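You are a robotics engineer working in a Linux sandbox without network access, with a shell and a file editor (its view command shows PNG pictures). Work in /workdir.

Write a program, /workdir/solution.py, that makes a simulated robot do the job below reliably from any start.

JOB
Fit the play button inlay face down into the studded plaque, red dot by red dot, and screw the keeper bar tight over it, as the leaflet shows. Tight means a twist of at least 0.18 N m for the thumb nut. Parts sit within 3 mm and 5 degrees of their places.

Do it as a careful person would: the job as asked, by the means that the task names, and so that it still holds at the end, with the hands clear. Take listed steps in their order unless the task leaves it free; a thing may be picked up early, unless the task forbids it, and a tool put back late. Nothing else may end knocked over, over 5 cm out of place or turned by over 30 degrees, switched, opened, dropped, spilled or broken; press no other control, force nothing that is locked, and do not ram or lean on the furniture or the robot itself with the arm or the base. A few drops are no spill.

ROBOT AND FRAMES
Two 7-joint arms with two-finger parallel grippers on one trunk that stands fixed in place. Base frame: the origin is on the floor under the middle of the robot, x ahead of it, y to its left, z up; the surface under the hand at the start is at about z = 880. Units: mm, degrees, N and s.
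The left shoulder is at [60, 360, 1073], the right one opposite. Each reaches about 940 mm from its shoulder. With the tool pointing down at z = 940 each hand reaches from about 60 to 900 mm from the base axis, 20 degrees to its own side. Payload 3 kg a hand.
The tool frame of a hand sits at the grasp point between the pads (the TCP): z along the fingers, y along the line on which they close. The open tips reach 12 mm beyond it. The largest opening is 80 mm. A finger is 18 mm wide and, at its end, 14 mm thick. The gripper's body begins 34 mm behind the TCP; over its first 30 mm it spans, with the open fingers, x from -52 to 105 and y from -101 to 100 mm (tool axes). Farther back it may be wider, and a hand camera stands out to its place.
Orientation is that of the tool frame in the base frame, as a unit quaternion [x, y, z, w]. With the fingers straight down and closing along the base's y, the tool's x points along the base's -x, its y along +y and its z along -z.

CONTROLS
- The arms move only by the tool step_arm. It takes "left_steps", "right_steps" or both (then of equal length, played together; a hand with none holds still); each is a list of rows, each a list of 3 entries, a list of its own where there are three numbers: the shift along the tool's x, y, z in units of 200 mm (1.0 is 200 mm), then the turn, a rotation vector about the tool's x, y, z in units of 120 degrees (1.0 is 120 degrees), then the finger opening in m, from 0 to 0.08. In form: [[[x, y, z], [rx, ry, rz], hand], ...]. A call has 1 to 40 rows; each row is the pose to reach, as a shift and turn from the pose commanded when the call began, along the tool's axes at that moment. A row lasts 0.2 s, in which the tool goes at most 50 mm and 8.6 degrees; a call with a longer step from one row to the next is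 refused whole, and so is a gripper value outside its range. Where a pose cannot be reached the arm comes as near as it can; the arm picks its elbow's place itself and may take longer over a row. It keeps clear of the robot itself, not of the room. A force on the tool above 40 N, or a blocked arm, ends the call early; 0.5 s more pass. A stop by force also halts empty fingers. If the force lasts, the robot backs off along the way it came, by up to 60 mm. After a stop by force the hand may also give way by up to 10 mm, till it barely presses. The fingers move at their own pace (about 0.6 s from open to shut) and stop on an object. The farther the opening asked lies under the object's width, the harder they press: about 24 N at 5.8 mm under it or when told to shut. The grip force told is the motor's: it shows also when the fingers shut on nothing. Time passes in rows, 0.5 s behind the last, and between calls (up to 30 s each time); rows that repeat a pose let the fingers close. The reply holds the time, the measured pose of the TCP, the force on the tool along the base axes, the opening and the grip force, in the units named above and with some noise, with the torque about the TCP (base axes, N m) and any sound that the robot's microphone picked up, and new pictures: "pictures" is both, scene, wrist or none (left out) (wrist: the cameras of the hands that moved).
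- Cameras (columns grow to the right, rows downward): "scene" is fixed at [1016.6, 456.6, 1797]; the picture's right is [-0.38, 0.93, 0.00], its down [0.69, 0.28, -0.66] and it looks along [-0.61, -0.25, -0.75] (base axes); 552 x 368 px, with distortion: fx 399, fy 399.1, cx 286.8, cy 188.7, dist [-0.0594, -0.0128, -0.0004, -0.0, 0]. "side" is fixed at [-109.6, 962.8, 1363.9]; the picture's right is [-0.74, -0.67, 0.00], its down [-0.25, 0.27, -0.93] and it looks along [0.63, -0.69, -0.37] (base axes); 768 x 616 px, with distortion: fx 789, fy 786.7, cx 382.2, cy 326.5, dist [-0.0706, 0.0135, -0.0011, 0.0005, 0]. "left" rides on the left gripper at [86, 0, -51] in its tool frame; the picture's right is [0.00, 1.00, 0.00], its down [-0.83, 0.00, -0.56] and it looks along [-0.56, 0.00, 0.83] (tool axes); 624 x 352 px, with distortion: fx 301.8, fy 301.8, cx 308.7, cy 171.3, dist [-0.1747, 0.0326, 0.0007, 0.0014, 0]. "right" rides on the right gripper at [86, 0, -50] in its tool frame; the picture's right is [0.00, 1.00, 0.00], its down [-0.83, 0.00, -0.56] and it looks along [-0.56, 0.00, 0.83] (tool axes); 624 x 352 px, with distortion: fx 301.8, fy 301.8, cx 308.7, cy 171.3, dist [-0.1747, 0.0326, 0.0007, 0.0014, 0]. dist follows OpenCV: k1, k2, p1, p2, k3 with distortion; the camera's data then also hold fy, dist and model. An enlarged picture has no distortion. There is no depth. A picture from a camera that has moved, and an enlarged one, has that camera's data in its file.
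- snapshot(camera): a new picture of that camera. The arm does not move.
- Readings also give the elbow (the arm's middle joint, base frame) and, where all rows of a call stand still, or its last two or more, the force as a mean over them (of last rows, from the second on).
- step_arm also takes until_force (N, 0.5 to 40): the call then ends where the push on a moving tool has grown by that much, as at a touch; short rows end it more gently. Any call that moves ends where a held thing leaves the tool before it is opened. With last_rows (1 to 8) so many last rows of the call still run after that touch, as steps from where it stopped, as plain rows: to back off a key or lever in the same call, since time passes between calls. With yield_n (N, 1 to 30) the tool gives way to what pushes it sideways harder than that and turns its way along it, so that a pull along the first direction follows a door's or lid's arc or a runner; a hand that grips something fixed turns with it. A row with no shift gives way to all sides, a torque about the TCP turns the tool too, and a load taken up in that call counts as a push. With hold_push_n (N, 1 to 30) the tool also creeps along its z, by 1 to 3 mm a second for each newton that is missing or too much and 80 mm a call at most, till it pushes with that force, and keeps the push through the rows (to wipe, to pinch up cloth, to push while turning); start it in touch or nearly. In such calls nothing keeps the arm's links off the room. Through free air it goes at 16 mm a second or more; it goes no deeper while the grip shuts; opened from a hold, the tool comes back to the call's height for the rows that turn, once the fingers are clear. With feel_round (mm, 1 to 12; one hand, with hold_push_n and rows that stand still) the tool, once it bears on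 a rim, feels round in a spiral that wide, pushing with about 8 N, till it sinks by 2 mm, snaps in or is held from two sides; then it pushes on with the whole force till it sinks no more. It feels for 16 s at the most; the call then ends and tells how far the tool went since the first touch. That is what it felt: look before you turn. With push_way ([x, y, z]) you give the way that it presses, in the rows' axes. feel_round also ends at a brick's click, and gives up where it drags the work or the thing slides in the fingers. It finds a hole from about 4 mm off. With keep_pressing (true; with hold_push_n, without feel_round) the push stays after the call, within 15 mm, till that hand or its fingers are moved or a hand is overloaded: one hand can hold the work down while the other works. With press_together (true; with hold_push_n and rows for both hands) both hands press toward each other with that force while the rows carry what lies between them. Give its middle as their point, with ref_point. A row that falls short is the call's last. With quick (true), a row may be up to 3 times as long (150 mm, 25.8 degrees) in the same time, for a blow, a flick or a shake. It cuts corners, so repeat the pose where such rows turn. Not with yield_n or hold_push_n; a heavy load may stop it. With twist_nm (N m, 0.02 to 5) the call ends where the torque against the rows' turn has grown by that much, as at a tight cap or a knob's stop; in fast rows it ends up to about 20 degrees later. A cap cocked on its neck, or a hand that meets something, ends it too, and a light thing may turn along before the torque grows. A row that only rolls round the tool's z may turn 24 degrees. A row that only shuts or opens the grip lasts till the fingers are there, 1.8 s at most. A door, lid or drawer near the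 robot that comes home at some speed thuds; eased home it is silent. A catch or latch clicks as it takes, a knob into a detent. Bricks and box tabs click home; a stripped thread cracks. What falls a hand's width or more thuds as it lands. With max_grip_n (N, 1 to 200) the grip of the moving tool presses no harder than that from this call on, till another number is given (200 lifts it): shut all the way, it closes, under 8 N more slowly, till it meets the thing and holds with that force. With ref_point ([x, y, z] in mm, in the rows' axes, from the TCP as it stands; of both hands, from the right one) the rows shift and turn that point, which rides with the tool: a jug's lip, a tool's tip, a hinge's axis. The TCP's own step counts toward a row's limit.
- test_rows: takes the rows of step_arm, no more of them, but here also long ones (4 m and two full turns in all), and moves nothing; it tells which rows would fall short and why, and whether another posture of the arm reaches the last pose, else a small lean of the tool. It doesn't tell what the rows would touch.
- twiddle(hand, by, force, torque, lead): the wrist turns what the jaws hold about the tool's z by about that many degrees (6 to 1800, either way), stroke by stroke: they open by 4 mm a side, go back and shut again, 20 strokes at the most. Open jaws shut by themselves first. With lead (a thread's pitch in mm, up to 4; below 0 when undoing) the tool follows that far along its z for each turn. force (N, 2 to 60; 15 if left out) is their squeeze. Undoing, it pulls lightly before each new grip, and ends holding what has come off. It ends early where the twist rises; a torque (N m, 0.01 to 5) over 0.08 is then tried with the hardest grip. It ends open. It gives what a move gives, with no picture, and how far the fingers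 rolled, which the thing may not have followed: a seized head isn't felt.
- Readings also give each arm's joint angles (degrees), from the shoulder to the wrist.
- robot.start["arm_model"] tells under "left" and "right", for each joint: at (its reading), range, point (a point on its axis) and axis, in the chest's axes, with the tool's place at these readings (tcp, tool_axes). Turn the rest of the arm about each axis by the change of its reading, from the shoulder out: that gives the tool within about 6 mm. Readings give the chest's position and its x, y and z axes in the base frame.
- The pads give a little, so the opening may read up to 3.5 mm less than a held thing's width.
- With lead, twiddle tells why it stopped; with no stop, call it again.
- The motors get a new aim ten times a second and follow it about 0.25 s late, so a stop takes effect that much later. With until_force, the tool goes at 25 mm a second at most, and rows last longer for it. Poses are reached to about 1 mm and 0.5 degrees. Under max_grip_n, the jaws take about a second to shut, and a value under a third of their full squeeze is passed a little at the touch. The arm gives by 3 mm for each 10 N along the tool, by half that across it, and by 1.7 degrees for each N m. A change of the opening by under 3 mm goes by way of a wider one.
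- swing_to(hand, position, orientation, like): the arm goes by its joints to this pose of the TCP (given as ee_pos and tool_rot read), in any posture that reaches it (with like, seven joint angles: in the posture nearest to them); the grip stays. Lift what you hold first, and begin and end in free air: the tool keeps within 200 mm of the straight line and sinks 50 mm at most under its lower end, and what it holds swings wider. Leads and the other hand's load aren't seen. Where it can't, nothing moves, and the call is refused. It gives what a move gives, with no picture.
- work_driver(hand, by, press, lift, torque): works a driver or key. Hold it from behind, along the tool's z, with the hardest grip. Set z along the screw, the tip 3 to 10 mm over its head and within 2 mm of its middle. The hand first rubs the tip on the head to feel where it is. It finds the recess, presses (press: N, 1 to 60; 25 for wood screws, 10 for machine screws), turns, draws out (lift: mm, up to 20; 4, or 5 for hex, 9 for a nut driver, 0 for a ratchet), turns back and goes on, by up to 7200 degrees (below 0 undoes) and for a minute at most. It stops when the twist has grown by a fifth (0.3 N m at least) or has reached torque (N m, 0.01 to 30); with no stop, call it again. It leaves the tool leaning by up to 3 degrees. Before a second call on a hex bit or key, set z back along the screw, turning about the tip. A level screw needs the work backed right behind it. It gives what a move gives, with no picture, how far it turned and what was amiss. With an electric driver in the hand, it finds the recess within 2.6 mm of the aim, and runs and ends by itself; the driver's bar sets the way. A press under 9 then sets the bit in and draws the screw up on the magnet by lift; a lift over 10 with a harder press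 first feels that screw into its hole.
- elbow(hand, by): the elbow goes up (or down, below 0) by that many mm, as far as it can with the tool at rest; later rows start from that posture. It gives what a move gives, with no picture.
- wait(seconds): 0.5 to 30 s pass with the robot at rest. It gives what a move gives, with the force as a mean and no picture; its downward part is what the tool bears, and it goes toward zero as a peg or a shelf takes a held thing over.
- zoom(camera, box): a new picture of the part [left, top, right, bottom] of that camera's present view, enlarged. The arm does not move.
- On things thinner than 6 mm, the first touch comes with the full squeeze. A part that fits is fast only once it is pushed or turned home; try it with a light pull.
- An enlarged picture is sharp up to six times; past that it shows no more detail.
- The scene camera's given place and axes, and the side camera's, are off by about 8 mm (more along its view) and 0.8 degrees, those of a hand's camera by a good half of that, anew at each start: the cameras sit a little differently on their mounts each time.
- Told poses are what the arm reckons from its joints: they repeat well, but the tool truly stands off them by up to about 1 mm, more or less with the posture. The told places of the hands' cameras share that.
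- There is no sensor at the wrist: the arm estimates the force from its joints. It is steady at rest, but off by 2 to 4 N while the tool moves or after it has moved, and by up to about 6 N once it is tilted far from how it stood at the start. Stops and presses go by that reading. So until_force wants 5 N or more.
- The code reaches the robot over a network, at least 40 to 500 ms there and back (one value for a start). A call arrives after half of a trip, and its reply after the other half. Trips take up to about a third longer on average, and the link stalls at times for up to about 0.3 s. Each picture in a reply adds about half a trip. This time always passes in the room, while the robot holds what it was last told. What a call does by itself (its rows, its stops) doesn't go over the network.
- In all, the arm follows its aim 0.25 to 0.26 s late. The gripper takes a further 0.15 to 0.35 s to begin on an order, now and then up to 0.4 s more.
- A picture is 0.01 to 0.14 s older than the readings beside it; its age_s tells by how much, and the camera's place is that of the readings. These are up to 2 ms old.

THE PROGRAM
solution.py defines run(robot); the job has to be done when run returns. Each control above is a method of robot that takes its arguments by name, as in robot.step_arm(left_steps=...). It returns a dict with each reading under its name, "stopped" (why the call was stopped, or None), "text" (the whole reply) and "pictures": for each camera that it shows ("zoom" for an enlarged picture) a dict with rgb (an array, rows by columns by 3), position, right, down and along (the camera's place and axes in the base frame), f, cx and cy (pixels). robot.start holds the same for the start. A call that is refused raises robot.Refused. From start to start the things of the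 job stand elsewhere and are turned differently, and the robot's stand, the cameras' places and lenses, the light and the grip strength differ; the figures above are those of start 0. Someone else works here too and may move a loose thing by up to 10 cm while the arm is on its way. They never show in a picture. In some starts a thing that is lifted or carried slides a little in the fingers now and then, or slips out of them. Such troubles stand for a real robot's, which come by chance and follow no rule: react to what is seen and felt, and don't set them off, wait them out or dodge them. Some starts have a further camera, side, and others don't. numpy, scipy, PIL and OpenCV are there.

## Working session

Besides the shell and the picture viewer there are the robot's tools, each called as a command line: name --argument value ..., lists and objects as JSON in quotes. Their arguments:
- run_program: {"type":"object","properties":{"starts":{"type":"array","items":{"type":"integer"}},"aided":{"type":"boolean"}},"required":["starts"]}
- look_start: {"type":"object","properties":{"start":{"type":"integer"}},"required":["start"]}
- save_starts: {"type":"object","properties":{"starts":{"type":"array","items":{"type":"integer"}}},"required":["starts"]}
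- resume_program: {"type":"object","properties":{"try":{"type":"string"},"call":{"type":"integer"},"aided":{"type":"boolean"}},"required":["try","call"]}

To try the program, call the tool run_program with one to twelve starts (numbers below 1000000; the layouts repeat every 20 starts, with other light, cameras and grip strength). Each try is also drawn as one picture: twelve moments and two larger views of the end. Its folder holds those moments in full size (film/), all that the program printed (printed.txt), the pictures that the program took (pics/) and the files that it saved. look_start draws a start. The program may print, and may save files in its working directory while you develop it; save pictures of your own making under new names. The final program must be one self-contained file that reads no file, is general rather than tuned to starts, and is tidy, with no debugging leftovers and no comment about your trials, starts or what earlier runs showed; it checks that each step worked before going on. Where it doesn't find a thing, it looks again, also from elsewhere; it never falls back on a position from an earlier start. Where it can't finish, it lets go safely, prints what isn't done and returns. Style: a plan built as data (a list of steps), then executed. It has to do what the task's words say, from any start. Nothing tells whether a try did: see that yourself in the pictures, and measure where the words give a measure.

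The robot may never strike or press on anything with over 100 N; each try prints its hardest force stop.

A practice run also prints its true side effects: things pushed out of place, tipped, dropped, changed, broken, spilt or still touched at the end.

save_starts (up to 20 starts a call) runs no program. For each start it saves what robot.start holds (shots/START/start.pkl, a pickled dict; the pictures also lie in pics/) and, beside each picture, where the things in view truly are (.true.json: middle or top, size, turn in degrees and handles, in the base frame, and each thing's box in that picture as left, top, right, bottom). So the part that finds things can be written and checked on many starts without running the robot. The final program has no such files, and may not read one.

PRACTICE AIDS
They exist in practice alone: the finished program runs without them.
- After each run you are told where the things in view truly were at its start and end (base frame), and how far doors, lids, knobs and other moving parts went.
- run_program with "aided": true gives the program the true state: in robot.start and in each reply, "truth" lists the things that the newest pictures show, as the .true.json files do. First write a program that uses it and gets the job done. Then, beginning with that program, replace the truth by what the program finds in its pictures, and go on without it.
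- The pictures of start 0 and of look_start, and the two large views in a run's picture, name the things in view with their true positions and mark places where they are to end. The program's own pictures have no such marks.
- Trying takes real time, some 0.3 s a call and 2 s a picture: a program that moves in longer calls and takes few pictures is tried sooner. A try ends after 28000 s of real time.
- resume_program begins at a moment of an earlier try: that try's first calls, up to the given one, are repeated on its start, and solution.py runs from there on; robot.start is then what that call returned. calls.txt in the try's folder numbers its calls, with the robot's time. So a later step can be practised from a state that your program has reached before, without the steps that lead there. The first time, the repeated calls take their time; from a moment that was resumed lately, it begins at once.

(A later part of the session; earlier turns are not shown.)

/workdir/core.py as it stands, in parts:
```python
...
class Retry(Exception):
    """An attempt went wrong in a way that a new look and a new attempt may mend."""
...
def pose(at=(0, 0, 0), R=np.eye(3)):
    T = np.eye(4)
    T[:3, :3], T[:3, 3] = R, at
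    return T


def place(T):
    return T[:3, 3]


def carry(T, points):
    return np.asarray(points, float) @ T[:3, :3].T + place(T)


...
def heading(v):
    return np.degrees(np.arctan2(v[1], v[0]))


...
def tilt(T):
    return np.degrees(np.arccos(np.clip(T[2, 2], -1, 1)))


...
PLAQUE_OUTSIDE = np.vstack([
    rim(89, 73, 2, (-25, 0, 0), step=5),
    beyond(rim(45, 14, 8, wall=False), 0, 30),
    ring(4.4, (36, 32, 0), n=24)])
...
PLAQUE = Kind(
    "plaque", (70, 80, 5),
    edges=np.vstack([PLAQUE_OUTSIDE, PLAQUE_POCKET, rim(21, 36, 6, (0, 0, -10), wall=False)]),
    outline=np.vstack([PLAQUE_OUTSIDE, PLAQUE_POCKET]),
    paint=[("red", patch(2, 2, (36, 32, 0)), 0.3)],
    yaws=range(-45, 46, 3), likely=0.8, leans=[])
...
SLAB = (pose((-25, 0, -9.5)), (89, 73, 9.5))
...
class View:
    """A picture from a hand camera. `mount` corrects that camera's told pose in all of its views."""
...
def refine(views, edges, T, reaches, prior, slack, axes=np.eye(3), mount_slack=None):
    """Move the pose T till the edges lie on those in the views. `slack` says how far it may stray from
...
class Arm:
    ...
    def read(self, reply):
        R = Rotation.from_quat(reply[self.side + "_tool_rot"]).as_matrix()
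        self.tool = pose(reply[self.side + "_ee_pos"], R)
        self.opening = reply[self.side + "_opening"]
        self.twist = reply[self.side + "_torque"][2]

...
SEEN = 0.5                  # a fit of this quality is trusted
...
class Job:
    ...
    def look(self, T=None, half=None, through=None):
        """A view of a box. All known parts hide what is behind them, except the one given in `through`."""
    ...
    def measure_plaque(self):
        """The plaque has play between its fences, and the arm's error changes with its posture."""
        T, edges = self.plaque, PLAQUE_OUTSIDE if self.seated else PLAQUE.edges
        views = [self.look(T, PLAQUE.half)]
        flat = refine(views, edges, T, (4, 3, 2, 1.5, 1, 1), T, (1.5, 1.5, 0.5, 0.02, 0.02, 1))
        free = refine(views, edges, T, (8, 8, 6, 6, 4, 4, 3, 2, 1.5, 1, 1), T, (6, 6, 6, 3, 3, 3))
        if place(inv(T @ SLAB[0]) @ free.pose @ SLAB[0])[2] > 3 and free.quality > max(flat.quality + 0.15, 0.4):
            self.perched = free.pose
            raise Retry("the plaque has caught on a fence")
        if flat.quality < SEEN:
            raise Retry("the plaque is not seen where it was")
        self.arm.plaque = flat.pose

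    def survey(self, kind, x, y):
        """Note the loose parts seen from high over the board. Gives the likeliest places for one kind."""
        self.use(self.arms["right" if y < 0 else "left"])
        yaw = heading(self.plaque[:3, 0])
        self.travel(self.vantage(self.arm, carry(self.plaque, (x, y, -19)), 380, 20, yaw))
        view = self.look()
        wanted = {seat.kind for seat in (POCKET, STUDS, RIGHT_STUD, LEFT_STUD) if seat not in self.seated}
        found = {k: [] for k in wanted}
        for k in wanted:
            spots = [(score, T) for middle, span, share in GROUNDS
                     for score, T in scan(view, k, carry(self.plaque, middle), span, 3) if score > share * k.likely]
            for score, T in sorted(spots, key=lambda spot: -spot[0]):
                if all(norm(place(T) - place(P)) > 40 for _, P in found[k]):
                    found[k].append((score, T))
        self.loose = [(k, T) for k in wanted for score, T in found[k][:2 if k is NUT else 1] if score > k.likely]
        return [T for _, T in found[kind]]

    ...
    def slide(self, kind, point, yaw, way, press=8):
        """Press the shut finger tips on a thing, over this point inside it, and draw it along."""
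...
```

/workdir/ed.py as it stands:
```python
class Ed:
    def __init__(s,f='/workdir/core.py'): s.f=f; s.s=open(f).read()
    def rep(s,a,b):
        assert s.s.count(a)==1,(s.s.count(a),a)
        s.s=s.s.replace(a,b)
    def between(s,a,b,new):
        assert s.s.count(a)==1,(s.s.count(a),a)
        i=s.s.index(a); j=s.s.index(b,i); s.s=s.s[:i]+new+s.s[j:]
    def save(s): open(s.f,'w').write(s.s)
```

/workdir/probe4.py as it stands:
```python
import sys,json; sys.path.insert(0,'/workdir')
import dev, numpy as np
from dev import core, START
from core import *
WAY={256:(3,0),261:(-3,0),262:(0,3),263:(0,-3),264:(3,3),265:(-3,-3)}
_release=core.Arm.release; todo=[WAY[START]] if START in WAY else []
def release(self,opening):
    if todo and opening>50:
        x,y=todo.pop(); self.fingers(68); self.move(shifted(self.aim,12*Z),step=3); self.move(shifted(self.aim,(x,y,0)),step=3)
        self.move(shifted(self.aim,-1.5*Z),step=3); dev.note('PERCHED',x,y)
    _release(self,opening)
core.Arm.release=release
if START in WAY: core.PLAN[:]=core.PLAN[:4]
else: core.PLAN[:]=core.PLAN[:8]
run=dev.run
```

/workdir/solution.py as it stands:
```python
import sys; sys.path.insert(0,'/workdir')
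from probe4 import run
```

run_program --starts '[256,262,264,265]'

```text
start 256: the program ran to its end; ended at 102 s after 52 calls; force stops 0; side effects: none; picture: runs/037_start256/film.png
truly, at the start (base frame, mm): play button inlay middle [605.0, 95.0, 908.0], turned -90.0 degrees; keeper bar middle [637.0, -274.0, 899.0], turned -170.0 degrees; thumb nut middle [503.0, -305.0, 901.0], turned -136.0 degrees; thumb nut middle [624.0, -350.0, 890.0], turned 140.0 degrees; paint pyramid middle [676.0, -530.0, 903.0], turned -91.0 degrees; painted plaque middle [739.0, -573.0, 936.0], turned -90.0 degrees; paint pyramid middle [693.0, -635.0, 903.0], turned -79.0 degrees; paint pyramid middle [798.0, -520.0, 903.0], turned -52.0 degrees; studded plaque middle [605.0, -80.0, 918.0], turned -90.0 degrees; button kit board middle [605.0, -80.0, 892.0], turned -90.0 degrees; paint pyramid middle [817.0, -634.0, 903.0], turned -82.0 degrees
truly, at the end (base frame, mm): play button inlay middle [632.0, -80.0, 910.0], turned -90.0 degrees; keeper bar middle [637.0, -274.0, 899.0], turned -170.0 degrees; thumb nut middle [503.0, -305.0, 901.0], turned -136.0 degrees; thumb nut middle [624.0, -350.0, 890.0], turned 140.0 degrees; play button leaflet middle [620.0, 441.0, 1013.0], turned -86.0 degrees; paint pyramid middle [676.0, -530.0, 903.0], turned -91.0 degrees; painted plaque middle [739.0, -573.0, 936.0], turned -90.0 degrees
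truly, parts that move: glue gun switch slides from 0 (shut) to 8 (open) mm: 0 at the start, 0 to 0 on the way, 0 at the end; glue gun trigger slides from 0 (shut) to 10 (open) mm: -0 at the start, -0 to -0 on the way, -0 at the end
[88s] PERCHED 3 0
twists [] t 101.9 cpu 19

start 262: the program ran to its end; ended at 151 s after 75 calls; force stops 0; side effects: none; picture: runs/037_start262/film.png
truly, at the start (base frame, mm): play button inlay middle [555.0, 145.0, 908.0], turned -90.0 degrees; keeper bar middle [644.0, -226.0, 899.0], turned 165.0 degrees; thumb nut middle [473.0, -238.0, 901.0], turned 30.0 degrees; thumb nut middle [490.0, -326.0, 886.0], turned 78.0 degrees; studded plaque middle [555.0, -30.0, 918.0], turned -90.0 degrees; mixing cup middle [725.0, 65.0, 908.0], turned -90.0 degrees; button kit board middle [555.0, -30.0, 892.0], turned -90.0 degrees; resin mould middle [740.0, 225.0, 888.0], turned -90.0 degrees; glue gun switch middle [893.0, 115.0, 1001.0], slid to 0.0 (shut 0.0, open 8.0); paint pyramid middle [626.0, -480.0, 903.0], turned -91.0 degrees; lid middle [900.0, 235.0, 1008.0], turned -80.0 degrees; play button leaflet middle [559.0, 480.0, 1013.0], turned -95.0 degrees; glue gun trigger middle [879.0, 115.0, 935.0], slid to -0.0 (shut 0.0, open 10.0); hot glue gun middle [874.0, 115.0, 949.0], turned 180.0 degrees; painted plaque middle [689.0, -523.0, 936.0], turned -90.0 degrees; resin bottle middle [900.0, 235.0, 946.0], turned -80.0 degrees
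truly, at the end (base frame, mm): play button inlay middle [581.0, -30.0, 910.0], turned -90.0 degrees; keeper bar middle [644.0, -226.0, 899.0], turned 165.0 degrees; thumb nut middle [473.0, -238.0, 901.0], turned 30.0 degrees; thumb nut middle [490.0, -326.0, 886.0], turned 78.0 degrees; play button leaflet middle [559.0, 480.0, 1013.0], turned -95.0 degrees; paint pyramid middle [626.0, -480.0, 903.0], turned -91.0 degrees; painted plaque middle [689.0, -523.0, 936.0], turned -90.0 degrees; paint pyramid middle [643.0, -585.0, 903.0], turned -79.0 degrees; lid middle [735.0, 535.0, 936.0], turned -90.0 degrees; paint pyramid middle [748.0, -470.0, 903.0], turned -52.0 degrees
truly, parts that move: glue gun switch slides from 0 (shut) to 8 (open) mm: 0 at the start, 0 to 0 on the way, 0 at the end; glue gun trigger slides from 0 (shut) to 10 (open) mm: -0 at the start, -0 to -0 on the way, -0 at the end
[92s] PERCHED 0 3; [100s] inlay does not sit right
twists [] t 150.4 cpu 12

start 264: the program ran to its end; ended at 494 s after 241 calls; force stops 0; side effects: none; picture: runs/037_start264/film.png
truly, at the start (base frame, mm): play button inlay middle [555.0, 195.0, 908.0], turned -90.0 degrees; keeper bar middle [639.0, -191.0, 899.0], turned -117.0 degrees; thumb nut middle [435.0, -130.0, 890.0], turned -30.0 degrees; thumb nut middle [625.0, 125.0, 901.0], turned 58.0 degrees; studded plaque middle [555.0, 20.0, 918.0], turned -90.0 degrees; button kit board middle [555.0, 20.0, 892.0], turned -90.0 degrees; paint pyramid middle [626.0, -430.0, 903.0], turned -91.0 degrees; resin mould middle [740.0, 275.0, 888.0], turned -90.0 degrees; mixing cup middle [725.0, 115.0, 908.0], turned -90.0 degrees; play button leaflet middle [541.0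, 552.0, 1013.0], turned -92.0 degrees; painted plaque middle [689.0, -473.0, 936.0], turned -90.0 degrees; paint pyramid middle [747.0, -420.0, 903.0], turned -52.0 degrees; cork mat middle [800.0, -75.0, 882.0], turned -89.0 degrees; lid middle [900.0, 285.0, 1008.0], turned -80.0 degrees; glue gun switch middle [893.0, 165.0, 1001.0], slid to 0.0 (shut 0.0, open 8.0); paint pyramid middle [643.0, -535.0, 903.0], turned -79.0 degrees
truly, at the end (base frame, mm): play button inlay middle [581.0, 21.0, 910.0], turned -90.0 degrees; keeper bar middle [639.0, -191.0, 899.0], turned -117.0 degrees; thumb nut middle [435.0, -130.0, 890.0], turned -30.0 degrees; thumb nut middle [625.0, 125.0, 901.0], turned 58.0 degrees; play button leaflet middle [541.0, 552.0, 1013.0], turned -92.0 degrees; paint pyramid middle [626.0, -430.0, 903.0], turned -91.0 degrees; painted plaque middle [689.0, -473.0, 936.0], turned -90.0 degrees; paint pyramid middle [643.0, -535.0, 903.0], turned -79.0 degrees; paint pyramid middle [747.0, -420.0, 903.0], turned -52.0 degrees; lid middle [735.0, 585.0, 936.0], turned -90.0 degrees
truly, parts that move: glue gun switch slides from 0 (shut) to 8 (open) mm: 0 at the start, 0 to 0 on the way, 0 at the end; glue gun trigger slides from 0 (shut) to 10 (open) mm: -0 at the start, -0 to -0 on the way, -0 at the end
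[95s] PERCHED 3 3; [104s] inlay does not sit right; [265s] blocked beside inlay; [372s] plaque has caught on a fence
twists [] t 494.2 cpu 101

start 265: the program ran to its end; ended at 1091 s after 570 calls; force stops 0; side effects: none; picture: runs/037_start265/film.png
truly, at the start (base frame, mm): play button inlay middle [505.0, 195.0, 908.0], turned -90.0 degrees; keeper bar middle [505.0, -115.0, 899.0], turned 0.0 degrees; thumb nut middle [401.0, -170.0, 901.0], turned -68.0 degrees; thumb nut middle [568.0, -239.0, 901.0], turned -34.0 degrees; painted plaque middle [639.0, -473.0, 936.0], turned -90.0 degrees; paint pyramid middle [576.0, -430.0, 903.0], turned -91.0 degrees; glue gun switch middle [843.0, 165.0, 1001.0], slid to 0.0 (shut 0.0, open 8.0); mixing cup middle [675.0, 115.0, 908.0], turned -90.0 degrees; paint pyramid middle [697.0, -420.0, 903.0], turned -52.0 degrees; hot glue gun middle [824.0, 165.0, 949.0], turned 180.0 degrees; paint pyramid middle [593.0, -535.0, 903.0], turned -79.0 degrees; lid middle [850.0, 285.0, 1008.0], turned -80.0 degrees; glue gun trigger middle [829.0, 165.0, 935.0], slid to -0.0 (shut 0.0, open 10.0); studded plaque middle [505.0, 20.0, 918.0], turned -90.0 degrees; button kit board middle [505.0, 20.0, 892.0], turned -90.0 degrees; resin mould middle [690.0, 275.0, 888.0], turned -90.0 degrees
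truly, at the end (base frame, mm): play button inlay middle [531.0, 20.0, 910.0], turned -90.0 degrees; keeper bar middle [505.0, -115.0, 899.0], turned 0.0 degrees; thumb nut middle [401.0, -170.0, 901.0], turned -68.0 degrees; thumb nut middle [568.0, -239.0, 901.0], turned -34.0 degrees; play button leaflet middle [511.0, 533.0, 1013.0], turned -98.0 degrees; painted plaque middle [639.0, -473.0, 936.0], turned -90.0 degrees; paint pyramid middle [576.0, -430.0, 903.0], turned -91.0 degrees; paint pyramid middle [593.0, -535.0, 903.0], turned -79.0 degrees; paint pyramid middle [697.0, -420.0, 903.0], turned -52.0 degrees; lid middle [685.0, 585.0, 936.0], turned -90.0 degrees; resin mould middle [690.0, 275.0, 888.0], turned -90.0 degrees; paint pyramid middle [717.0, -534.0, 903.0], turned -82.0 degrees; glitter jar middle [685.0, 585.0, 909.0], turned -90.0 degrees
truly, parts that move: glue gun switch slides from 0 (shut) to 8 (open) mm: 0 at the start, 0 to 0 on the way, 0 at the end; glue gun trigger slides from 0 (shut) to 10 (open) mm: -0 at the start, -0 to -0 on the way, -0 at the end
[95s] PERCHED -3 -3; [102s] inlay does not sit right; [126s] blocked beside inlay; [202s] plaque has caught on a fence; [290s] plaque has caught on a fence; [386s] plaque has caught on a fence; [483s] plaque has caught on a fence; [580s] plaque has caught on a fence; [679s] plaque has caught on a fence; [775s] plaque has caught on a fence; [872s] plaque has caught on a fence; [972s] plaque has caught on a fence
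twists [] t 1090.8 cpu 181
```

```bash
cd /workdir; cp good_029.py solution.py; ./LL runs/037_start265 90 330 | grep -E "measure_plaque|##|slide|measure_seat" | cut -c1-150 | head -50; ./LL runs/037_start264 90 200 | grep -E "measure_plaque|##|slide|measure_seat" | cut -c1-150 | head -30
```

```text
## PERCHED -3 -3
   FIT10 c48 sits>measure_plaque plaque [529.2  17.5 914.6] yaw -0.1 tilt 0.0 q 0.28 s -6
   FIT11 c48 sits>measure_plaque plaque [527.7  17.8 917.6] yaw -0.0 tilt 1.5 q 0.39 s 26
## the inlay does not sit right; trying again
## the fingers met something beside the inlay; trying again
   FIT14 c62 sits>measure_plaque plaque [529.2  17.9 914.6] yaw -0.1 tilt 0.0 q 0.28 s -6
   FIT15 c62 sits>measure_plaque plaque [527.7  18.1 917.5] yaw -0.0 tilt 1.9 q 0.40 s 31
   FIT23 c91 insert>measure_plaque plaque [528.5  17.9 914.6] yaw -0.2 tilt 0.0 q 0.35 s 7
   FIT24 c91 insert>measure_plaque plaque [527.8  18.1 922.1] yaw -0.4 tilt 4.7 q 0.91 s 76
## the plaque has caught on a fence; trying again
98 let_go>reseat>slide>tr l 215.8 [482.4, 57.8, 972.3] yaw -90 tl 0 Fz -0.3 op 0.0 28.7 
99 let_go>reseat>slide>feel l 219.5 [483.3, 57.8, 935.1] yaw -90 tl 0 Fz 0.9 op 0.0 28.7 ["ST 15  FORCE
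100 let_go>reseat>slide>move l 221.7 [489.3, 64.8, 930.4] yaw -90 tl 0 Fz 0.5 op 0.0 29.2 
101 let_go>reseat>slide>tr l 222.9 [489.6, 64, 972.4] yaw -90 tl 0 Fz -0.5 op 0.0 29.0 
   FIT25 c103 let_go>reseat>measure_plaque plaque [530.5  19.2 914.8] yaw -1.1 tilt 0.0 q 0.41 s 35
   FIT26 c103 let_go>reseat>measure_plaque plaque [529.7  19.6 919.3] yaw -1.0 tilt 3.9 q 0.89 s 167
104 let_go>reseat>slide>tr l 226.3 [485.7, 60.4, 972.7] yaw -91 tl 0 Fz -0.9 op 0.0 29.0 
105 let_go>reseat>slide>feel l 230.5 [485.2, 59.8, 929.1] yaw -91 tl 0 Fz 1 op 0.0 28.9 ["ST 17  FORCE
106 let_go>reseat>slide>move l 232.3 [485.8, 61.4, 928.9] yaw -91 tl 0 Fz 8.6 op 0.0 29.4 
107 let_go>reseat>slide>tr l 233.7 [485.3, 63.9, 972.6] yaw -91 tl 0 Fz 0.1 op 0.0 28.7 
   FIT27 c109 let_go>reseat>measure_plaque plaque [530.7  19.7 914.8] yaw -1.1 tilt 0.0 q 0.42 s 36
   FIT28 c109 let_go>reseat>measure_plaque plaque [529.9  20.1 919.3] yaw -1.1 tilt 3.9 q 0.91 s 173
110 let_go>reseat>slide>tr l 237.1 [485.7, 61.2, 972.1] yaw -91 tl 0 Fz -0.3 op 0.0 28.8 
111 let_go>reseat>slide>feel l 241.5 [485.9, 60.5, 929.2] yaw -91 tl 0 Fz 0.3 op 0.0 28.7 ["ST 18  FORCE
112 let_go>reseat>slide>move l 243.3 [485.9, 60.6, 929.1] yaw -91 tl 0 Fz 9.7 op 0.0 29.2 
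113 let_go>reseat>slide>tr l 244.7 [485.6, 63.6, 972.8] yaw -91 tl 0 Fz 1.5 op 0.0 28.4 
   FIT29 c115 let_go>reseat>measure_plaque plaque [529.7  19.6 914.9] yaw -1.1 tilt 0.0 q 0.33 s 10
   FIT30 c115 let_go>reseat>measure_plaque plaque [530.3  19.8 919.1] yaw -1.0 tilt 3.9 q 0.90 s 172
116 let_go>reseat>slide>tr l 248.0 [486.4, 60.4, 972.7] yaw -91 tl 0 Fz 0.1 op 0.0 28.8 
117 let_go>reseat>slide>feel l 252.3 [486.4, 60.7, 929] yaw -91 tl 0 Fz 1.2 op 0.0 29.4 ["ST 17  FORCE
118 let_go>reseat>slide>move l 254.1 [486.5, 60.6, 928.9] yaw -91 tl 0 Fz 11 op 0.0 28.8 
119 let_go>reseat>slide>tr l 255.5 [485.7, 63.9, 972.6] yaw -91 tl 0 Fz -0.6 op 0.0 28.8 
   FIT31 c121 let_go>reseat>measure_plaque plaque [530.7  19.4 914.9] yaw -1.2 tilt 0.0 q 0.40 s 32
   FIT32 c121 let_go>reseat>measure_plaque plaque [530.   19.9 919.3] yaw -1.0 tilt 3.9 q 0.89 s 170
   FIT33 c123 sits>measure_plaque plaque [530.8  19.5 914.8] yaw -1.1 tilt 0.0 q 0.39 s 28
   FIT34 c123 sits>measure_plaque plaque [530.   20.  919.5] yaw -1.0 tilt 3.8 q 0.89 s 170
   FIT40 c142 insert>measure_plaque plaque [530.1  19.8 914.7] yaw -1.0 tilt 0.0 q 0.47 s 25
   FIT41 c142 insert>measure_plaque plaque [530.   20.1 919. ] yaw -1.0 tilt 3.9 q 0.90 s 84
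## the plaque has caught on a fence; trying again
149 let_go>reseat>slide>tr l 303.7 [485.9, 60.7, 972.3] yaw -91 tl 0 Fz 0.6 op 0.0 29.6 
150 let_go>reseat>slide>feel l 307.9 [486, 60.6, 929] yaw -91 tl 0 Fz 0.9 op 0.0 29.7 ["ST 17  FORCE
151 let_go>reseat>slide>move l 309.7 [486.1, 60.6, 928.9] yaw -91 tl 0 Fz 9.8 op 0.0 29.5 
152 let_go>reseat>slide>tr l 311.1 [485.5, 64, 972] yaw -91 tl 0 Fz -0.6 op 0.0 30.0 
   FIT42 c154 let_go>reseat>measure_plaque plaque [530.   19.5 914.8] yaw -1.2 tilt 0.0 q 0.39 s 29
   FIT43 c154 let_go>reseat>measure_plaque plaque [529.2  20.1 919.4] yaw -1.0 tilt 3.8 q 0.90 s 173
155 let_go>reseat>slide>tr l 314.4 [485.5, 60.7, 972.4] yaw -91 tl 0 Fz 1 op 0.0 29.7 
156 let_go>reseat>slide>feel l 318.8 [485.5, 60.6, 929.1] yaw -91 tl 0 Fz 0.3 op 0.0 29.6 ["ST 18  FORCE
157 let_go>reseat>slide>move l 320.6 [485.5, 60.6, 929] yaw -91 tl 0 Fz 10.9 op 0.0 29.3 
158 let_go>reseat>slide>tr l 321.9 [486.1, 63.9, 972.3] yaw -91 tl 0 Fz 0.5 op 0.0 29.5 
   FIT44 c160 let_go>reseat>measure_plaque plaque [530.8  19.8 914.8] yaw -1.0 tilt 0.0 q 0.39 s 29
## PERCHED 3 3
   FIT10 c48 sits>measure_plaque plaque [579.5  20.  913.5] yaw -0.2 tilt 0.0 q 0.23 s -20
   FIT11 c48 sits>measure_plaque plaque [582.6  21.4 924.4] yaw 0.0 tilt 5.0 q 0.59 s 85
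## the inlay does not sit right; trying again
50 let_go>reseat>slide>tr l 107.0 [537.5, 61.7, 970.9] yaw -90 tl 0 Fz 0.1 op 0.0 21.4 
51 let_go>reseat>slide>feel l 110.8 [538.8, 62.5, 936.5] yaw -90 tl 0 Fz 1.9 op 0.0 21.8 ["ST 15  FORCE
52 let_go>reseat>slide>move l 113.2 [531.6, 55.3, 931.5] yaw -90 tl 0 Fz 0.1 op 0.0 21.2 
53 let_go>reseat>slide>tr l 114.4 [530.8, 55.2, 971.2] yaw -90 tl 0 Fz -0.3 op 0.0 21.3 
   FIT12 c55 let_go>reseat>measure_plaque plaque [579.7  19.2 913.9] yaw 0.5 tilt 0.0 q 0.29 s -3
   FIT13 c55 let_go>reseat>measure_plaque plaque [581.6  19.9 920.3] yaw 0.8 tilt 3.5 q 0.60 s 89
56 let_go>reseat>slide>tr l 117.8 [537.3, 60.3, 971.3] yaw -89 tl 0 Fz 0.4 op 0.0 22.0 
57 let_go>reseat>slide>feel l 121.8 [537.8, 59.8, 930.5] yaw -89 tl 0 Fz 1.3 op 0.0 21.4 ["ST 16  FORCE
58 let_go>reseat>slide>move l 123.8 [533, 60.3, 930.1] yaw -89 tl 1 Fz 6.1 op 0.0 21.8 
59 let_go>reseat>slide>tr l 125.2 [530.2, 60.5, 971.3] yaw -89 tl 0 Fz 0.1 op 0.0 21.8 
   FIT14 c61 let_go>reseat>measure_plaque plaque [580.1  19.3 913.7] yaw 0.6 tilt 0.0 q 0.27 s -10
   FIT15 c61 let_go>reseat>measure_plaque plaque [579.5  20.  920.7] yaw 0.9 tilt 3.6 q 0.60 s 87
62 let_go>reseat>slide>tr l 128.6 [535.6, 60.5, 971.3] yaw -89 tl 0 Fz 0.2 op 0.0 21.4 
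63 let_go>reseat>slide>feel l 132.7 [535.5, 59.8, 930.5] yaw -89 tl 0 Fz 1.6 op 0.0 21.9 ["ST 16  FORCE
64 let_go>reseat>slide>move l 134.5 [534.1, 60, 930.4] yaw -89 tl 1 Fz 8 op 0.0 21.9 
65 let_go>reseat>slide>tr l 135.9 [531.4, 59.7, 971.6] yaw -89 tl 0 Fz 0.3 op 0.0 22.0 
   FIT16 c67 let_go>reseat>measure_plaque plaque [580.1  19.1 913.6] yaw 0.5 tilt 0.0 q 0.26 s -11
   FIT17 c67 let_go>reseat>measure_plaque plaque [579.6  19.8 920.4] yaw 0.9 tilt 3.6 q 0.60 s 87
68 let_go>reseat>slide>tr l 139.3 [535.4, 60.7, 971.3] yaw -89 tl 0 Fz 0.8 op 0.0 21.0 
69 let_go>reseat>slide>feel l 143.3 [535.4, 59.8, 930.4] yaw -89 tl 0 Fz 0 op 0.0 21.6 ["ST 16  FORCE
70 let_go>reseat>slide>move l 145.1 [534.3, 60.2, 930.2] yaw -89 tl 1 Fz 5.6 op 0.0 21.8 
71 let_go>reseat>slide>tr l 146.5 [531.1, 60.6, 971.4] yaw -89 tl 0 Fz -0.5 op 0.0 21.6 
   FIT18 c73 let_go>reseat>measure_plaque plaque [580.4  18.9 913.5] yaw 0.6 tilt 0.0 q 0.28 s -7
   FIT19 c73 let_go>reseat>measure_plaque plaque [579.7  19.5 920.1] yaw 0.9 tilt 3.6 q 0.60 s 86
   FIT20 c75 sits>measure_plaque plaque [580.1  19.2 913.7] yaw 0.5 tilt 0.0 q 0.27 s -10
   FIT21 c75 sits>measure_plaque plaque [579.7  19.9 920.5] yaw 0.9 tilt 3.6 q 0.59 s 83
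```

```bash
cd /workdir; cat > e2.py <<'E'
from ed import Ed
e=Ed()
e.rep('''        """Slide the plaque back down between its fences."""
''','''        """Slide the plaque back down between its fences, by the corner that has the farthest to go."""
        points = np.array(list(product((-95, 45), (-52, 52), [-8])))
''')
e.rep('''                way = (place(self.plaque @ SLAB[0]) - place(T @ SLAB[0]) + 40 * T[:3, 2]) * (1, 1, 0)
                self.slide(PLAQUE, carry(T, (-45, 40, -5)), heading(T[:3, 0]), way, press=15)
''','''                ways = (carry(self.plaque, points) - carry(T, points) + 40 * T[:3, 2]) * (1, 1, 0)
                corner = norm(ways, axis=1).argmax()
                self.slide(PLAQUE, carry(T, points[corner]), heading(T[:3, 0]), ways[corner], press=15)
''')
e.rep('''        free = refine(views, edges, T, (8, 8, 6, 6, 4, 4, 3, 2, 1.5, 1, 1), T, (6, 6, 6, 3, 3, 3))
''','''        free = refine(views, PLAQUE_OUTSIDE, T, (10, 10, 8, 8, 6, 6, 4, 4, 3, 2, 1.5, 1, 1), T, (6, 6, 6, 3, 3, 3))
''')
e.rep('''free.quality > max(flat.quality + 0.15, 0.4):''','''free.quality > max(flat.quality + 0.25, 0.7):''')
e.save()
E
cp core.py core_037.py; python3 e2.py; cat > t9.py <<'E'
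import pickle,glob,re,numpy as np
from multiprocessing import Pool
from core import *
def load(f):
    vs,name,T,extra,who=pickle.load(open(f,'rb')); out=[]
    for d in vs:
        v=View.__new__(View); v.__dict__.update(d); v.rgb=v.rgb.astype(np.float32); v.tensors={}; out.append(v)
    return out,name,T,extra,who
def one(a):
    f,seated=a
    try: vs,name,T,extra,who=load(f)
    except Exception: return None
    P=extra[0]; e=PLAQUE_OUTSIDE if seated else PLAQUE.edges
    if len(extra[1])>7: return None
    a=refine(vs,e,P,(4,3,2,1.5,1,1),P,(1.5, 1.5, 0.5, 0.02, 0.02, 1))
    b=refine(vs,PLAQUE_OUTSIDE,P,(10,10,8,8,6,6,4,4,3,2,1.5,1,1),P,(6,6,6,3,3,3))
    return f,a.quality,b.quality,tilt(b.pose),place(inv(P@SLAB[0])@b.pose@SLAB[0])[2]
jobs=[]
for d in sorted(glob.glob('runs/02[0-3]*/dbg.txt')+glob.glob('runs/03[167]*/dbg.txt')):
    seated=False
    for l in open(d):
        if 'done: fit the inlay' in l: seated=True
        m=re.match(r'\s+FIT(\d+) .*measure_plaque',l)
        if m: jobs.append((d[:-7]+'fits/%03d.pkl'%int(m[1]),seated))
cv2.setNumThreads(1)
with Pool() as p: R=[r for r in p.map(one,jobs) if r]
flag=lambda r:r[4]>3 and r[2]>max(r[1]+.25,.7)
print(len(R),'flagged among flat-ok',[r for r in R if r[1]>=.55 and flag(r)])
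print('low flat',sum(r[1]<.55 for r in R),'flagged',sum(r[1]<.55 and flag(r) for r in R))
for r in R:
    if r[1]<.55 and not flag(r): print(r[0],np.round(r[1:],2).tolist())
E
python3 t9.py
```

```text
588 flagged among flat-ok []
low flat 120 flagged 99
runs/036_start264/fits/010.pkl [0.21, 0.49, 3.88, 10.32]
runs/036_start264/fits/017.pkl [0.21, 0.65, 1.71, 9.19]
runs/036_start264/fits/023.pkl [0.24, 0.61, 1.54, 9.29]
runs/036_start264/fits/031.pkl [0.2, 0.36, 1.79, 5.38]
runs/036_start264/fits/039.pkl [0.38, 0.6, 0.36, 0.66]
runs/036_start264/fits/046.pkl [0.39, 0.56, 1.79, 2.55]
runs/036_start264/fits/053.pkl [0.43, 0.62, 2.26, 6.51]
runs/036_start264/fits/067.pkl [0.39, 0.59, 2.1, 6.91]
runs/036_start264/fits/081.pkl [0.37, 0.61, 1.75, 7.01]
runs/036_start264/fits/088.pkl [0.39, 0.64, 2.09, 6.43]
runs/036_start264/fits/095.pkl [0.4, 0.62, 0.85, 3.52]
runs/036_start264/fits/102.pkl [0.4, 0.59, 1.95, 6.64]
runs/036_start264/fits/116.pkl [0.36, 0.61, 2.03, 6.55]
runs/036_start264/fits/130.pkl [0.39, 0.62, 1.5, 7.3]
runs/036_start264/fits/137.pkl [0.4, 0.6, 2.21, 6.29]
runs/036_start264/fits/144.pkl [0.37, 0.56, 1.34, 2.21]
runs/036_start264/fits/151.pkl [0.38, 0.63, 1.95, 6.84]
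runs/036_start264/fits/158.pkl [0.37, 0.62, 1.96, 6.8]
runs/037_start264/fits/010.pkl [0.23, 0.5, 4.14, 9.89]
runs/037_start264/fits/012.pkl [0.29, 0.57, 1.55, 8.06]
runs/037_start265/fits/023.pkl [0.35, 0.6, 0.47, 3.25]
```

```bash
cd /workdir; python3 - <<'E'
from ed import Ed
import re
s=open('core.py').read()
a=s.index('        T, edges = self.plaque, PLAQUE_OUTSIDE'); b=s.index('    def survey(')
s=s[:a]+'''        T, views = self.plaque, [self.look(self.plaque, PLAQUE.half)]
        fit = refine(views, PLAQUE_OUTSIDE if self.seated else PLAQUE.edges, T, (4, 3, 2, 1.5, 1, 1), T,
                     (1.5, 1.5, 0.5, 0.02, 0.02, 1))
        if fit.quality < SEEN:
            free = refine(views, PLAQUE_OUTSIDE, T, (10, 10, 8, 8, 6, 6, 4, 4, 3, 2, 1.5, 1), T, (6, 6, 6, 3, 3, 3))
            if free.quality > fit.quality + 0.15 and ((free.pose - T) @ SLAB[0])[2, 3] > 3:
                self.perched = free.pose
            raise Retry("the plaque is not seen where it was")
        self.arm.plaque = fit.pose

'''+s[b:]
open('core.py','w').write(s)
E
python3 -c "import core"; echo "import sys; sys.path.insert(0,'/workdir')
from probe4 import run" > solution.py; sed -i "s/265:(-3,-3)}/265:(-3,-3),266:(3,-3),267:(-3,3)}/" probe4.py
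```

```text
(no output)
```

run_program --starts '[264,265,266,267]' --aided true

```text
start 264: the program ran to its end; ended at 154 s after 75 calls; force stops 0; side effects: none; picture: runs/038_start264/film.png
truly, at the start (base frame, mm): play button inlay middle [555.0, 195.0, 908.0], turned -90.0 degrees; keeper bar middle [639.0, -191.0, 899.0], turned -117.0 degrees; thumb nut middle [435.0, -130.0, 890.0], turned -30.0 degrees; thumb nut middle [625.0, 125.0, 901.0], turned 58.0 degrees; studded plaque middle [555.0, 20.0, 918.0], turned -90.0 degrees; button kit board middle [555.0, 20.0, 892.0], turned -90.0 degrees; paint pyramid middle [626.0, -430.0, 903.0], turned -91.0 degrees; resin mould middle [740.0, 275.0, 888.0], turned -90.0 degrees; mixing cup middle [725.0, 115.0, 908.0], turned -90.0 degrees; play button leaflet middle [541.0, 552.0, 1013.0], turned -92.0 degrees; painted plaque middle [689.0, -473.0, 936.0], turned -90.0 degrees; paint pyramid middle [747.0, -420.0, 903.0], turned -52.0 degrees; cork mat middle [800.0, -75.0, 882.0], turned -89.0 degrees; lid middle [900.0, 285.0, 1008.0], turned -80.0 degrees; glue gun switch middle [893.0, 165.0, 1001.0], slid to 0.0 (shut 0.0, open 8.0); paint pyramid middle [643.0, -535.0, 903.0], turned -79.0 degrees
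truly, at the end (base frame, mm): play button inlay middle [580.0, 20.0, 910.0], turned -90.0 degrees; keeper bar middle [639.0, -191.0, 899.0], turned -117.0 degrees; thumb nut middle [435.0, -130.0, 890.0], turned -30.0 degrees; thumb nut middle [625.0, 125.0, 901.0], turned 58.0 degrees; play button leaflet middle [541.0, 552.0, 1013.0], turned -92.0 degrees; paint pyramid middle [626.0, -430.0, 903.0], turned -91.0 degrees; painted plaque middle [689.0, -473.0, 936.0], turned -90.0 degrees; paint pyramid middle [643.0, -535.0, 903.0], turned -79.0 degrees; paint pyramid middle [747.0, -420.0, 903.0], turned -52.0 degrees; lid middle [735.0, 585.0, 936.0], turned -90.0 degrees
truly, parts that move: glue gun switch slides from 0 (shut) to 8 (open) mm: 0 at the start, 0 to 0 on the way, 0 at the end; glue gun trigger slides from 0 (shut) to 10 (open) mm: -0 at the start, -0 to -0 on the way, -0 at the end
[96s] PERCHED 3 3; [104s] inlay does not sit right
twists [] t 153.7 cpu 20

start 265: the program ran to its end; ended at 203 s after 90 calls; force stops 1, the hardest at 40 N; side effects: none; picture: runs/038_start265/film.png
truly, at the start (base frame, mm): play button inlay middle [505.0, 195.0, 908.0], turned -90.0 degrees; keeper bar middle [505.0, -115.0, 899.0], turned 0.0 degrees; thumb nut middle [401.0, -170.0, 901.0], turned -68.0 degrees; thumb nut middle [568.0, -239.0, 901.0], turned -34.0 degrees; painted plaque middle [639.0, -473.0, 936.0], turned -90.0 degrees; paint pyramid middle [576.0, -430.0, 903.0], turned -91.0 degrees; glue gun switch middle [843.0, 165.0, 1001.0], slid to 0.0 (shut 0.0, open 8.0); mixing cup middle [675.0, 115.0, 908.0], turned -90.0 degrees; paint pyramid middle [697.0, -420.0, 903.0], turned -52.0 degrees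; hot glue gun middle [824.0, 165.0, 949.0], turned 180.0 degrees; paint pyramid middle [593.0, -535.0, 903.0], turned -79.0 degrees; lid middle [850.0, 285.0, 1008.0], turned -80.0 degrees; glue gun trigger middle [829.0, 165.0, 935.0], slid to -0.0 (shut 0.0, open 10.0); studded plaque middle [505.0, 20.0, 918.0], turned -90.0 degrees; button kit board middle [505.0, 20.0, 892.0], turned -90.0 degrees; resin mould middle [690.0, 275.0, 888.0], turned -90.0 degrees
truly, at the end (base frame, mm): play button inlay middle [531.0, 21.0, 910.0], turned -90.0 degrees; keeper bar middle [505.0, -115.0, 899.0], turned 0.0 degrees; thumb nut middle [401.0, -170.0, 901.0], turned -68.0 degrees; thumb nut middle [568.0, -239.0, 901.0], turned -34.0 degrees; play button leaflet middle [511.0, 532.0, 1013.0], turned -98.0 degrees; painted plaque middle [639.0, -473.0, 936.0], turned -90.0 degrees; paint pyramid middle [576.0, -430.0, 903.0], turned -91.0 degrees; paint pyramid middle [593.0, -535.0, 903.0], turned -79.0 degrees; paint pyramid middle [697.0, -420.0, 903.0], turned -52.0 degrees; lid middle [685.0, 585.0, 936.0], turned -90.0 degrees; resin mould middle [690.0, 275.0, 888.0], turned -90.0 degrees; paint pyramid middle [717.0, -534.0, 903.0], turned -82.0 degrees; glitter jar middle [685.0, 585.0, 909.0], turned -90.0 degrees
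truly, parts that move: glue gun switch slides from 0 (shut) to 8 (open) mm: 0 at the start, 0 to 0 on the way, 0 at the end; glue gun trigger slides from 0 (shut) to 10 (open) mm: -0 at the start, -0 to -0 on the way, -0 at the end
[97s] PERCHED -3 -3; [104s] inlay does not sit right; [176s] blocked beside inlay
twists [] t 202.4 cpu 46

start 266: the program ran to its end; ended at 117 s after 63 calls; force stops 0; side effects: none; picture: runs/038_start266/film.png
truly, at the start (base frame, mm): play button inlay middle [655.0, 195.0, 908.0], turned -90.0 degrees; keeper bar middle [655.0, -115.0, 899.0], turned 0.0 degrees; thumb nut middle [758.0, -257.0, 886.0], turned 5.0 degrees; thumb nut middle [570.0, -180.0, 901.0], turned -55.0 degrees; studded plaque middle [655.0, 20.0, 918.0], turned -90.0 degrees; button kit board middle [655.0, 20.0, 892.0], turned -90.0 degrees; mixing cup middle [825.0, 115.0, 908.0], turned -90.0 degrees; play button leaflet middle [648.0, 512.0, 1013.0], turned -87.0 degrees; paint pyramid middle [726.0, -430.0, 903.0], turned -91.0 degrees; resin mould middle [840.0, 275.0, 888.0], turned -90.0 degrees; painted plaque middle [789.0, -473.0, 936.0], turned -90.0 degrees; paint pyramid middle [743.0, -535.0, 903.0], turned -79.0 degrees; glue gun switch middle [993.0, 165.0, 1001.0], slid to 0.0 (shut 0.0, open 8.0)
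truly, at the end (base frame, mm): play button inlay middle [680.0, 21.0, 910.0], turned -90.0 degrees; keeper bar middle [655.0, -115.0, 899.0], turned 0.0 degrees; thumb nut middle [758.0, -257.0, 886.0], turned 5.0 degrees; thumb nut middle [570.0, -180.0, 901.0], turned -55.0 degrees; play button leaflet middle [648.0, 512.0, 1013.0], turned -87.0 degrees; paint pyramid middle [726.0, -430.0, 903.0], turned -91.0 degrees; painted plaque middle [789.0, -473.0, 936.0], turned -90.0 degrees
truly, parts that move: glue gun switch slides from 0 (shut) to 8 (open) mm: 0 at the start, 0 to 0 on the way, 0 at the end; glue gun trigger slides from 0 (shut) to 10 (open) mm: -0 at the start, -0 to -0 on the way, -0 at the end
[87s] PERCHED 3 -3; [94s] inlay does not sit right
twists [] t 117.4 cpu 21

start 267: the program ran to its end; ended at 133 s after 66 calls; force stops 0; side effects: none; picture: runs/038_start267/film.png
truly, at the start (base frame, mm): play button inlay middle [655.0, 145.0, 908.0], turned -90.0 degrees; keeper bar middle [694.0, -184.0, 899.0], turned 10.0 degrees; thumb nut middle [603.0, -333.0, 886.0], turned -147.0 degrees; thumb nut middle [535.0, -273.0, 890.0], turned 91.0 degrees; paint pyramid middle [726.0, -480.0, 903.0], turned -91.0 degrees; painted plaque middle [789.0, -523.0, 936.0], turned -90.0 degrees; paint pyramid middle [743.0, -585.0, 903.0], turned -79.0 degrees; studded plaque middle [655.0, -30.0, 918.0], turned -90.0 degrees; button kit board middle [655.0, -30.0, 892.0], turned -90.0 degrees; paint pyramid middle [848.0, -470.0, 903.0], turned -52.0 degrees; play button leaflet middle [659.0, 461.0, 1013.0], turned -88.0 degrees; mixing cup middle [825.0, 65.0, 908.0], turned -90.0 degrees
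truly, at the end (base frame, mm): play button inlay middle [681.0, -30.0, 910.0], turned -90.0 degrees; keeper bar middle [694.0, -184.0, 899.0], turned 10.0 degrees; thumb nut middle [603.0, -333.0, 886.0], turned -147.0 degrees; thumb nut middle [535.0, -273.0, 890.0], turned 91.0 degrees; play button leaflet middle [659.0, 461.0, 1013.0], turned -88.0 degrees; paint pyramid middle [726.0, -480.0, 903.0], turned -91.0 degrees
truly, parts that move: glue gun switch slides from 0 (shut) to 8 (open) mm: 0 at the start, 0 to 0 on the way, 0 at the end; curing start key slides from 0 (shut) to 2 (open) mm: -0 at the start, -0 to -0 on the way, -0 at the end
[91s] PERCHED -3 3; [98s] inlay does not sit right
twists [] t 132.5 cpu 21
```

```bash
cd /workdir; cp good_029.py solution.py; ./LL runs/038_start265 90 203 | grep -v scan | cut -c1-190 | head -70
```

```text
40 insert>fingers l 92.3 [530.2, 18, 919] yaw -90 tl 10 Fz -1.2 op 63.4 0.1 
41 insert>move l 94.1 [530.1, 18.3, 930.5] yaw -90 tl 10 Fz -2.8 op 63.4 0.0 
42 insert>move l 95.5 [527.4, 15.4, 930.2] yaw -90 tl 10 Fz -3 op 63.4 0.0 
43 insert>move l 96.7 [527.5, 15.5, 929.1] yaw -90 tl 10 Fz -1.1 op 63.4 0.1 
## PERCHED -3 -3
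44 insert>release>fingers l 98.1 [527.6, 15.5, 929.1] yaw -90 tl 10 Fz 0.6 op 58.1 0.1 
45 insert>release>move l 101.5 [527.8, 15.5, 938.1] yaw -90 tl 10 Fz 0.4 op 58.1 0.1 
46 insert>tr l 102.7 [526.9, 15.3, 971.6] yaw -90 tl 10 Fz 0.8 op 58.1 0.1 
47 sits>hover>tr l 104.1 [529.9, 19.8, 971.6] yaw -90 tl 0 Fz 0.3 op 58.1 0.1 
   TRUE [('lay', [528, 18, 918], -90, 5), ('bar', [505, -115, 899], 0, 0), ('nut', [401, -170, 901], -68, 0), ('nut', [568, -239, 901], -34, 0)]
   FIT9 c48 sits>measure_plaque plaque [529.6  18.  914. ] yaw 0.1 tilt 0.1 q 0.26 s -12
   FIT10 c48 sits>measure_plaque plaque [528.1  18.4 921.6] yaw -0.1 tilt 4.6 q 0.93 s 86
## the inlay does not sit right; trying again
49 let_go>tr l 105.7 [529.9, 19.6, 971.6] yaw -90 tl 0 Fz 0.1 op 58.1 0.0 
50 let_go>reseat>slide>tr l 107.6 [572, 69.6, 972.2] yaw -90 tl 0 Fz 0.5 op 0.0 26.1 
51 let_go>reseat>slide>feel l 111.9 [572.6, 69.6, 929.8] yaw -90 tl 0 Fz 2 op 0.0 26.6 ["ST 17  FORCE
52 let_go>reseat>slide>move l 113.8 [576.1, 72.4, 928.2] yaw -90 tl 0 Fz 1.2 op 13.2 3.1 ['ST 6  the force on the tool passed its limit at 40 N (the readings are from after the stop); the co
53 sits>hover>tr l 115.4 [529, 18.9, 972.1] yaw -90 tl 0 Fz -0.5 op 0.0 0.1 
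   TRUE [('lay', [529, 19, 915], -90, 4), ('bar', [505, -115, 899], 0, 0), ('nut', [401, -170, 901], -68, 0), ('nut', [568, -239, 901], -34, 0)]
   FIT11 c54 sits>measure_plaque plaque [530.1  18.7 914.1] yaw -0.2 tilt 0.1 q 0.30 s -1
   FIT12 c54 sits>measure_plaque plaque [528.9  19.  919.1] yaw -0.2 tilt 3.8 q 0.93 s 99
55 find>survey>tr l 119.8 [554.4, 149.2, 1197.8] yaw -0 tl 20 Fz -0.6 op 0.0 0.0 
57 find>inspect>tr l 126.1 [578.6, 14.6, 1021.4] yaw 0 tl 16 Fz -0.6 op 0.0 0.1 
59 find>inspect>tr l 135.1 [532.2, 27.9, 1025.1] yaw -0 tl 8 Fz 0.3 op 0.0 0.0 
   FIT13 c60 find>inspect inlay [532.7  31.3 907.9] yaw 105.5 tilt 53.5 q 0.26 s 19
61 find>survey>tr l 139.7 [554.2, 149.5, 1197.5] yaw -0 tl 20 Fz 1 op 0.0 0.0 
63 find>inspect>tr l 146.8 [561.7, -22.4, 1021.1] yaw -50 tl 16 Fz 0.5 op 0.0 0.1 
65 find>inspect>tr l 155.8 [534.5, 40.9, 1012.8] yaw -50 tl 8 Fz 0.7 op 0.0 0.0 
   FIT14 c66 find>inspect inlay [528.8  18.6 915.1] yaw 89.9 tilt 3.3 q 0.63 s 96
67 pick>use>park>tr l 160.1 [479.8, 100, 1250.3] yaw 0 tl 0 Fz -0.1 op 0.0 0.0 
68 pick>use>park>move l 162.6 [479.7, 399.7, 1249.9] yaw 0 tl 0 Fz 0.8 op 0.0 0.1 
69 pick>use>move r 165.0 [478.7, -99.4, 1249.9] yaw 0 tl 0 Fz -0.6 op 80.0 0.0 
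70 pick>tr r 168.5 [527.7, -3, 971.9] yaw 90 tl 0 Fz -0.7 op 59.0 0.0 
71 pick>feel r 170.8 [528.1, -3.2, 939] yaw 90 tl 0 Fz -1.6 op 59.0 0.1 
   FIT15 c72 pick>confirm inlay [529.4  18.1 914.9] yaw 89.7 tilt 3.6 q 0.71 s 45
73 pick>settle>move r 172.7 [529.7, -3.8, 939.4] yaw 90 tl 0 Fz -0.8 op 59.0 0.0 
74 pick>feel r 174.5 [529.3, -3.7, 933.8] yaw 90 tl 0 Fz 0 op 59.0 0.2 ["ST 5  FORCE
75 pick>move r 175.7 [529.1, -3.9, 935] yaw 90 tl 0 Fz -0.5 op 59.0 0.0 
## the fingers met something beside the inlay; trying again
76 let_go>tr r 176.9 [528.6, -3.6, 972.2] yaw 90 tl 0 Fz 0 op 59.0 0.1 
77 let_go>reseat>slide>tr r 178.8 [573.5, 70.7, 972] yaw 90 tl 0 Fz 0 op 0.0 28.2 
78 let_go>reseat>slide>feel r 183.1 [573.4, 70.6, 928.4] yaw 90 tl 0 Fz 0.9 op 0.0 27.9 ["ST 17  FORCE
79 let_go>reseat>slide>move r 185.1 [575, 74.7, 926.6] yaw 90 tl 0 Fz 7 op 0.0 28.3 
80 let_go>reseat>slide>tr r 186.5 [575.1, 75.9, 972] yaw 90 tl 0 Fz 1.1 op 0.0 28.5 
81 let_go>reseat>hover>tr r 187.9 [529.4, 19.6, 971.6] yaw 90 tl 0 Fz 1 op 0.0 28.0 
   TRUE [('bar', [505, -115, 899], 0, 0), ('nut', [401, -170, 901], -68, 0), ('nut', [568, -239, 901], -34, 0)]
   FIT16 c82 let_go>reseat>measure_plaque plaque [531.2  19.5 914.1] yaw -0.1 tilt 0.0 q 0.65 s 106
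83 sits>hover>tr r 189.6 [530.5, 19.8, 971.7] yaw 90 tl 0 Fz -0.8 op 0.0 27.8 
   FIT17 c84 sits>measure_plaque plaque [531.3  19.3 914.1] yaw -0.0 tilt 0.0 q 0.65 s 105
   FIT18 c85 sits>measure_seat inlay [530.9  20.  909.9] yaw 89.9 tilt 0.6 q 0.67 s 45
## done: fit the inlay into the pocket
86 withdraw>let_go>release>fingers r 192.2 [530.5, 19.8, 971.7] yaw 90 tl 0 Fz -0.5 op 4.0 0.1 
87 withdraw>let_go>release>move r 195.6 [530.2, 19.9, 981.2] yaw 90 tl 0 Fz 0.4 op 4.0 0.0 
88 withdraw>let_go>tr r 196.6 [530.2, 19.9, 981.1] yaw 90 tl 0 Fz 0.2 op 4.0 0.1 
89 withdraw>park>tr r 200.0 [478.8, -99.9, 1250.3] yaw 0 tl 0 Fz -0.4 op 80.0 0.1 
90 withdraw>park>move r 202.4 [479.2, -400.3, 1250.1] yaw 0 tl 0 Fz -0.3 op 80.0 0.1 
```

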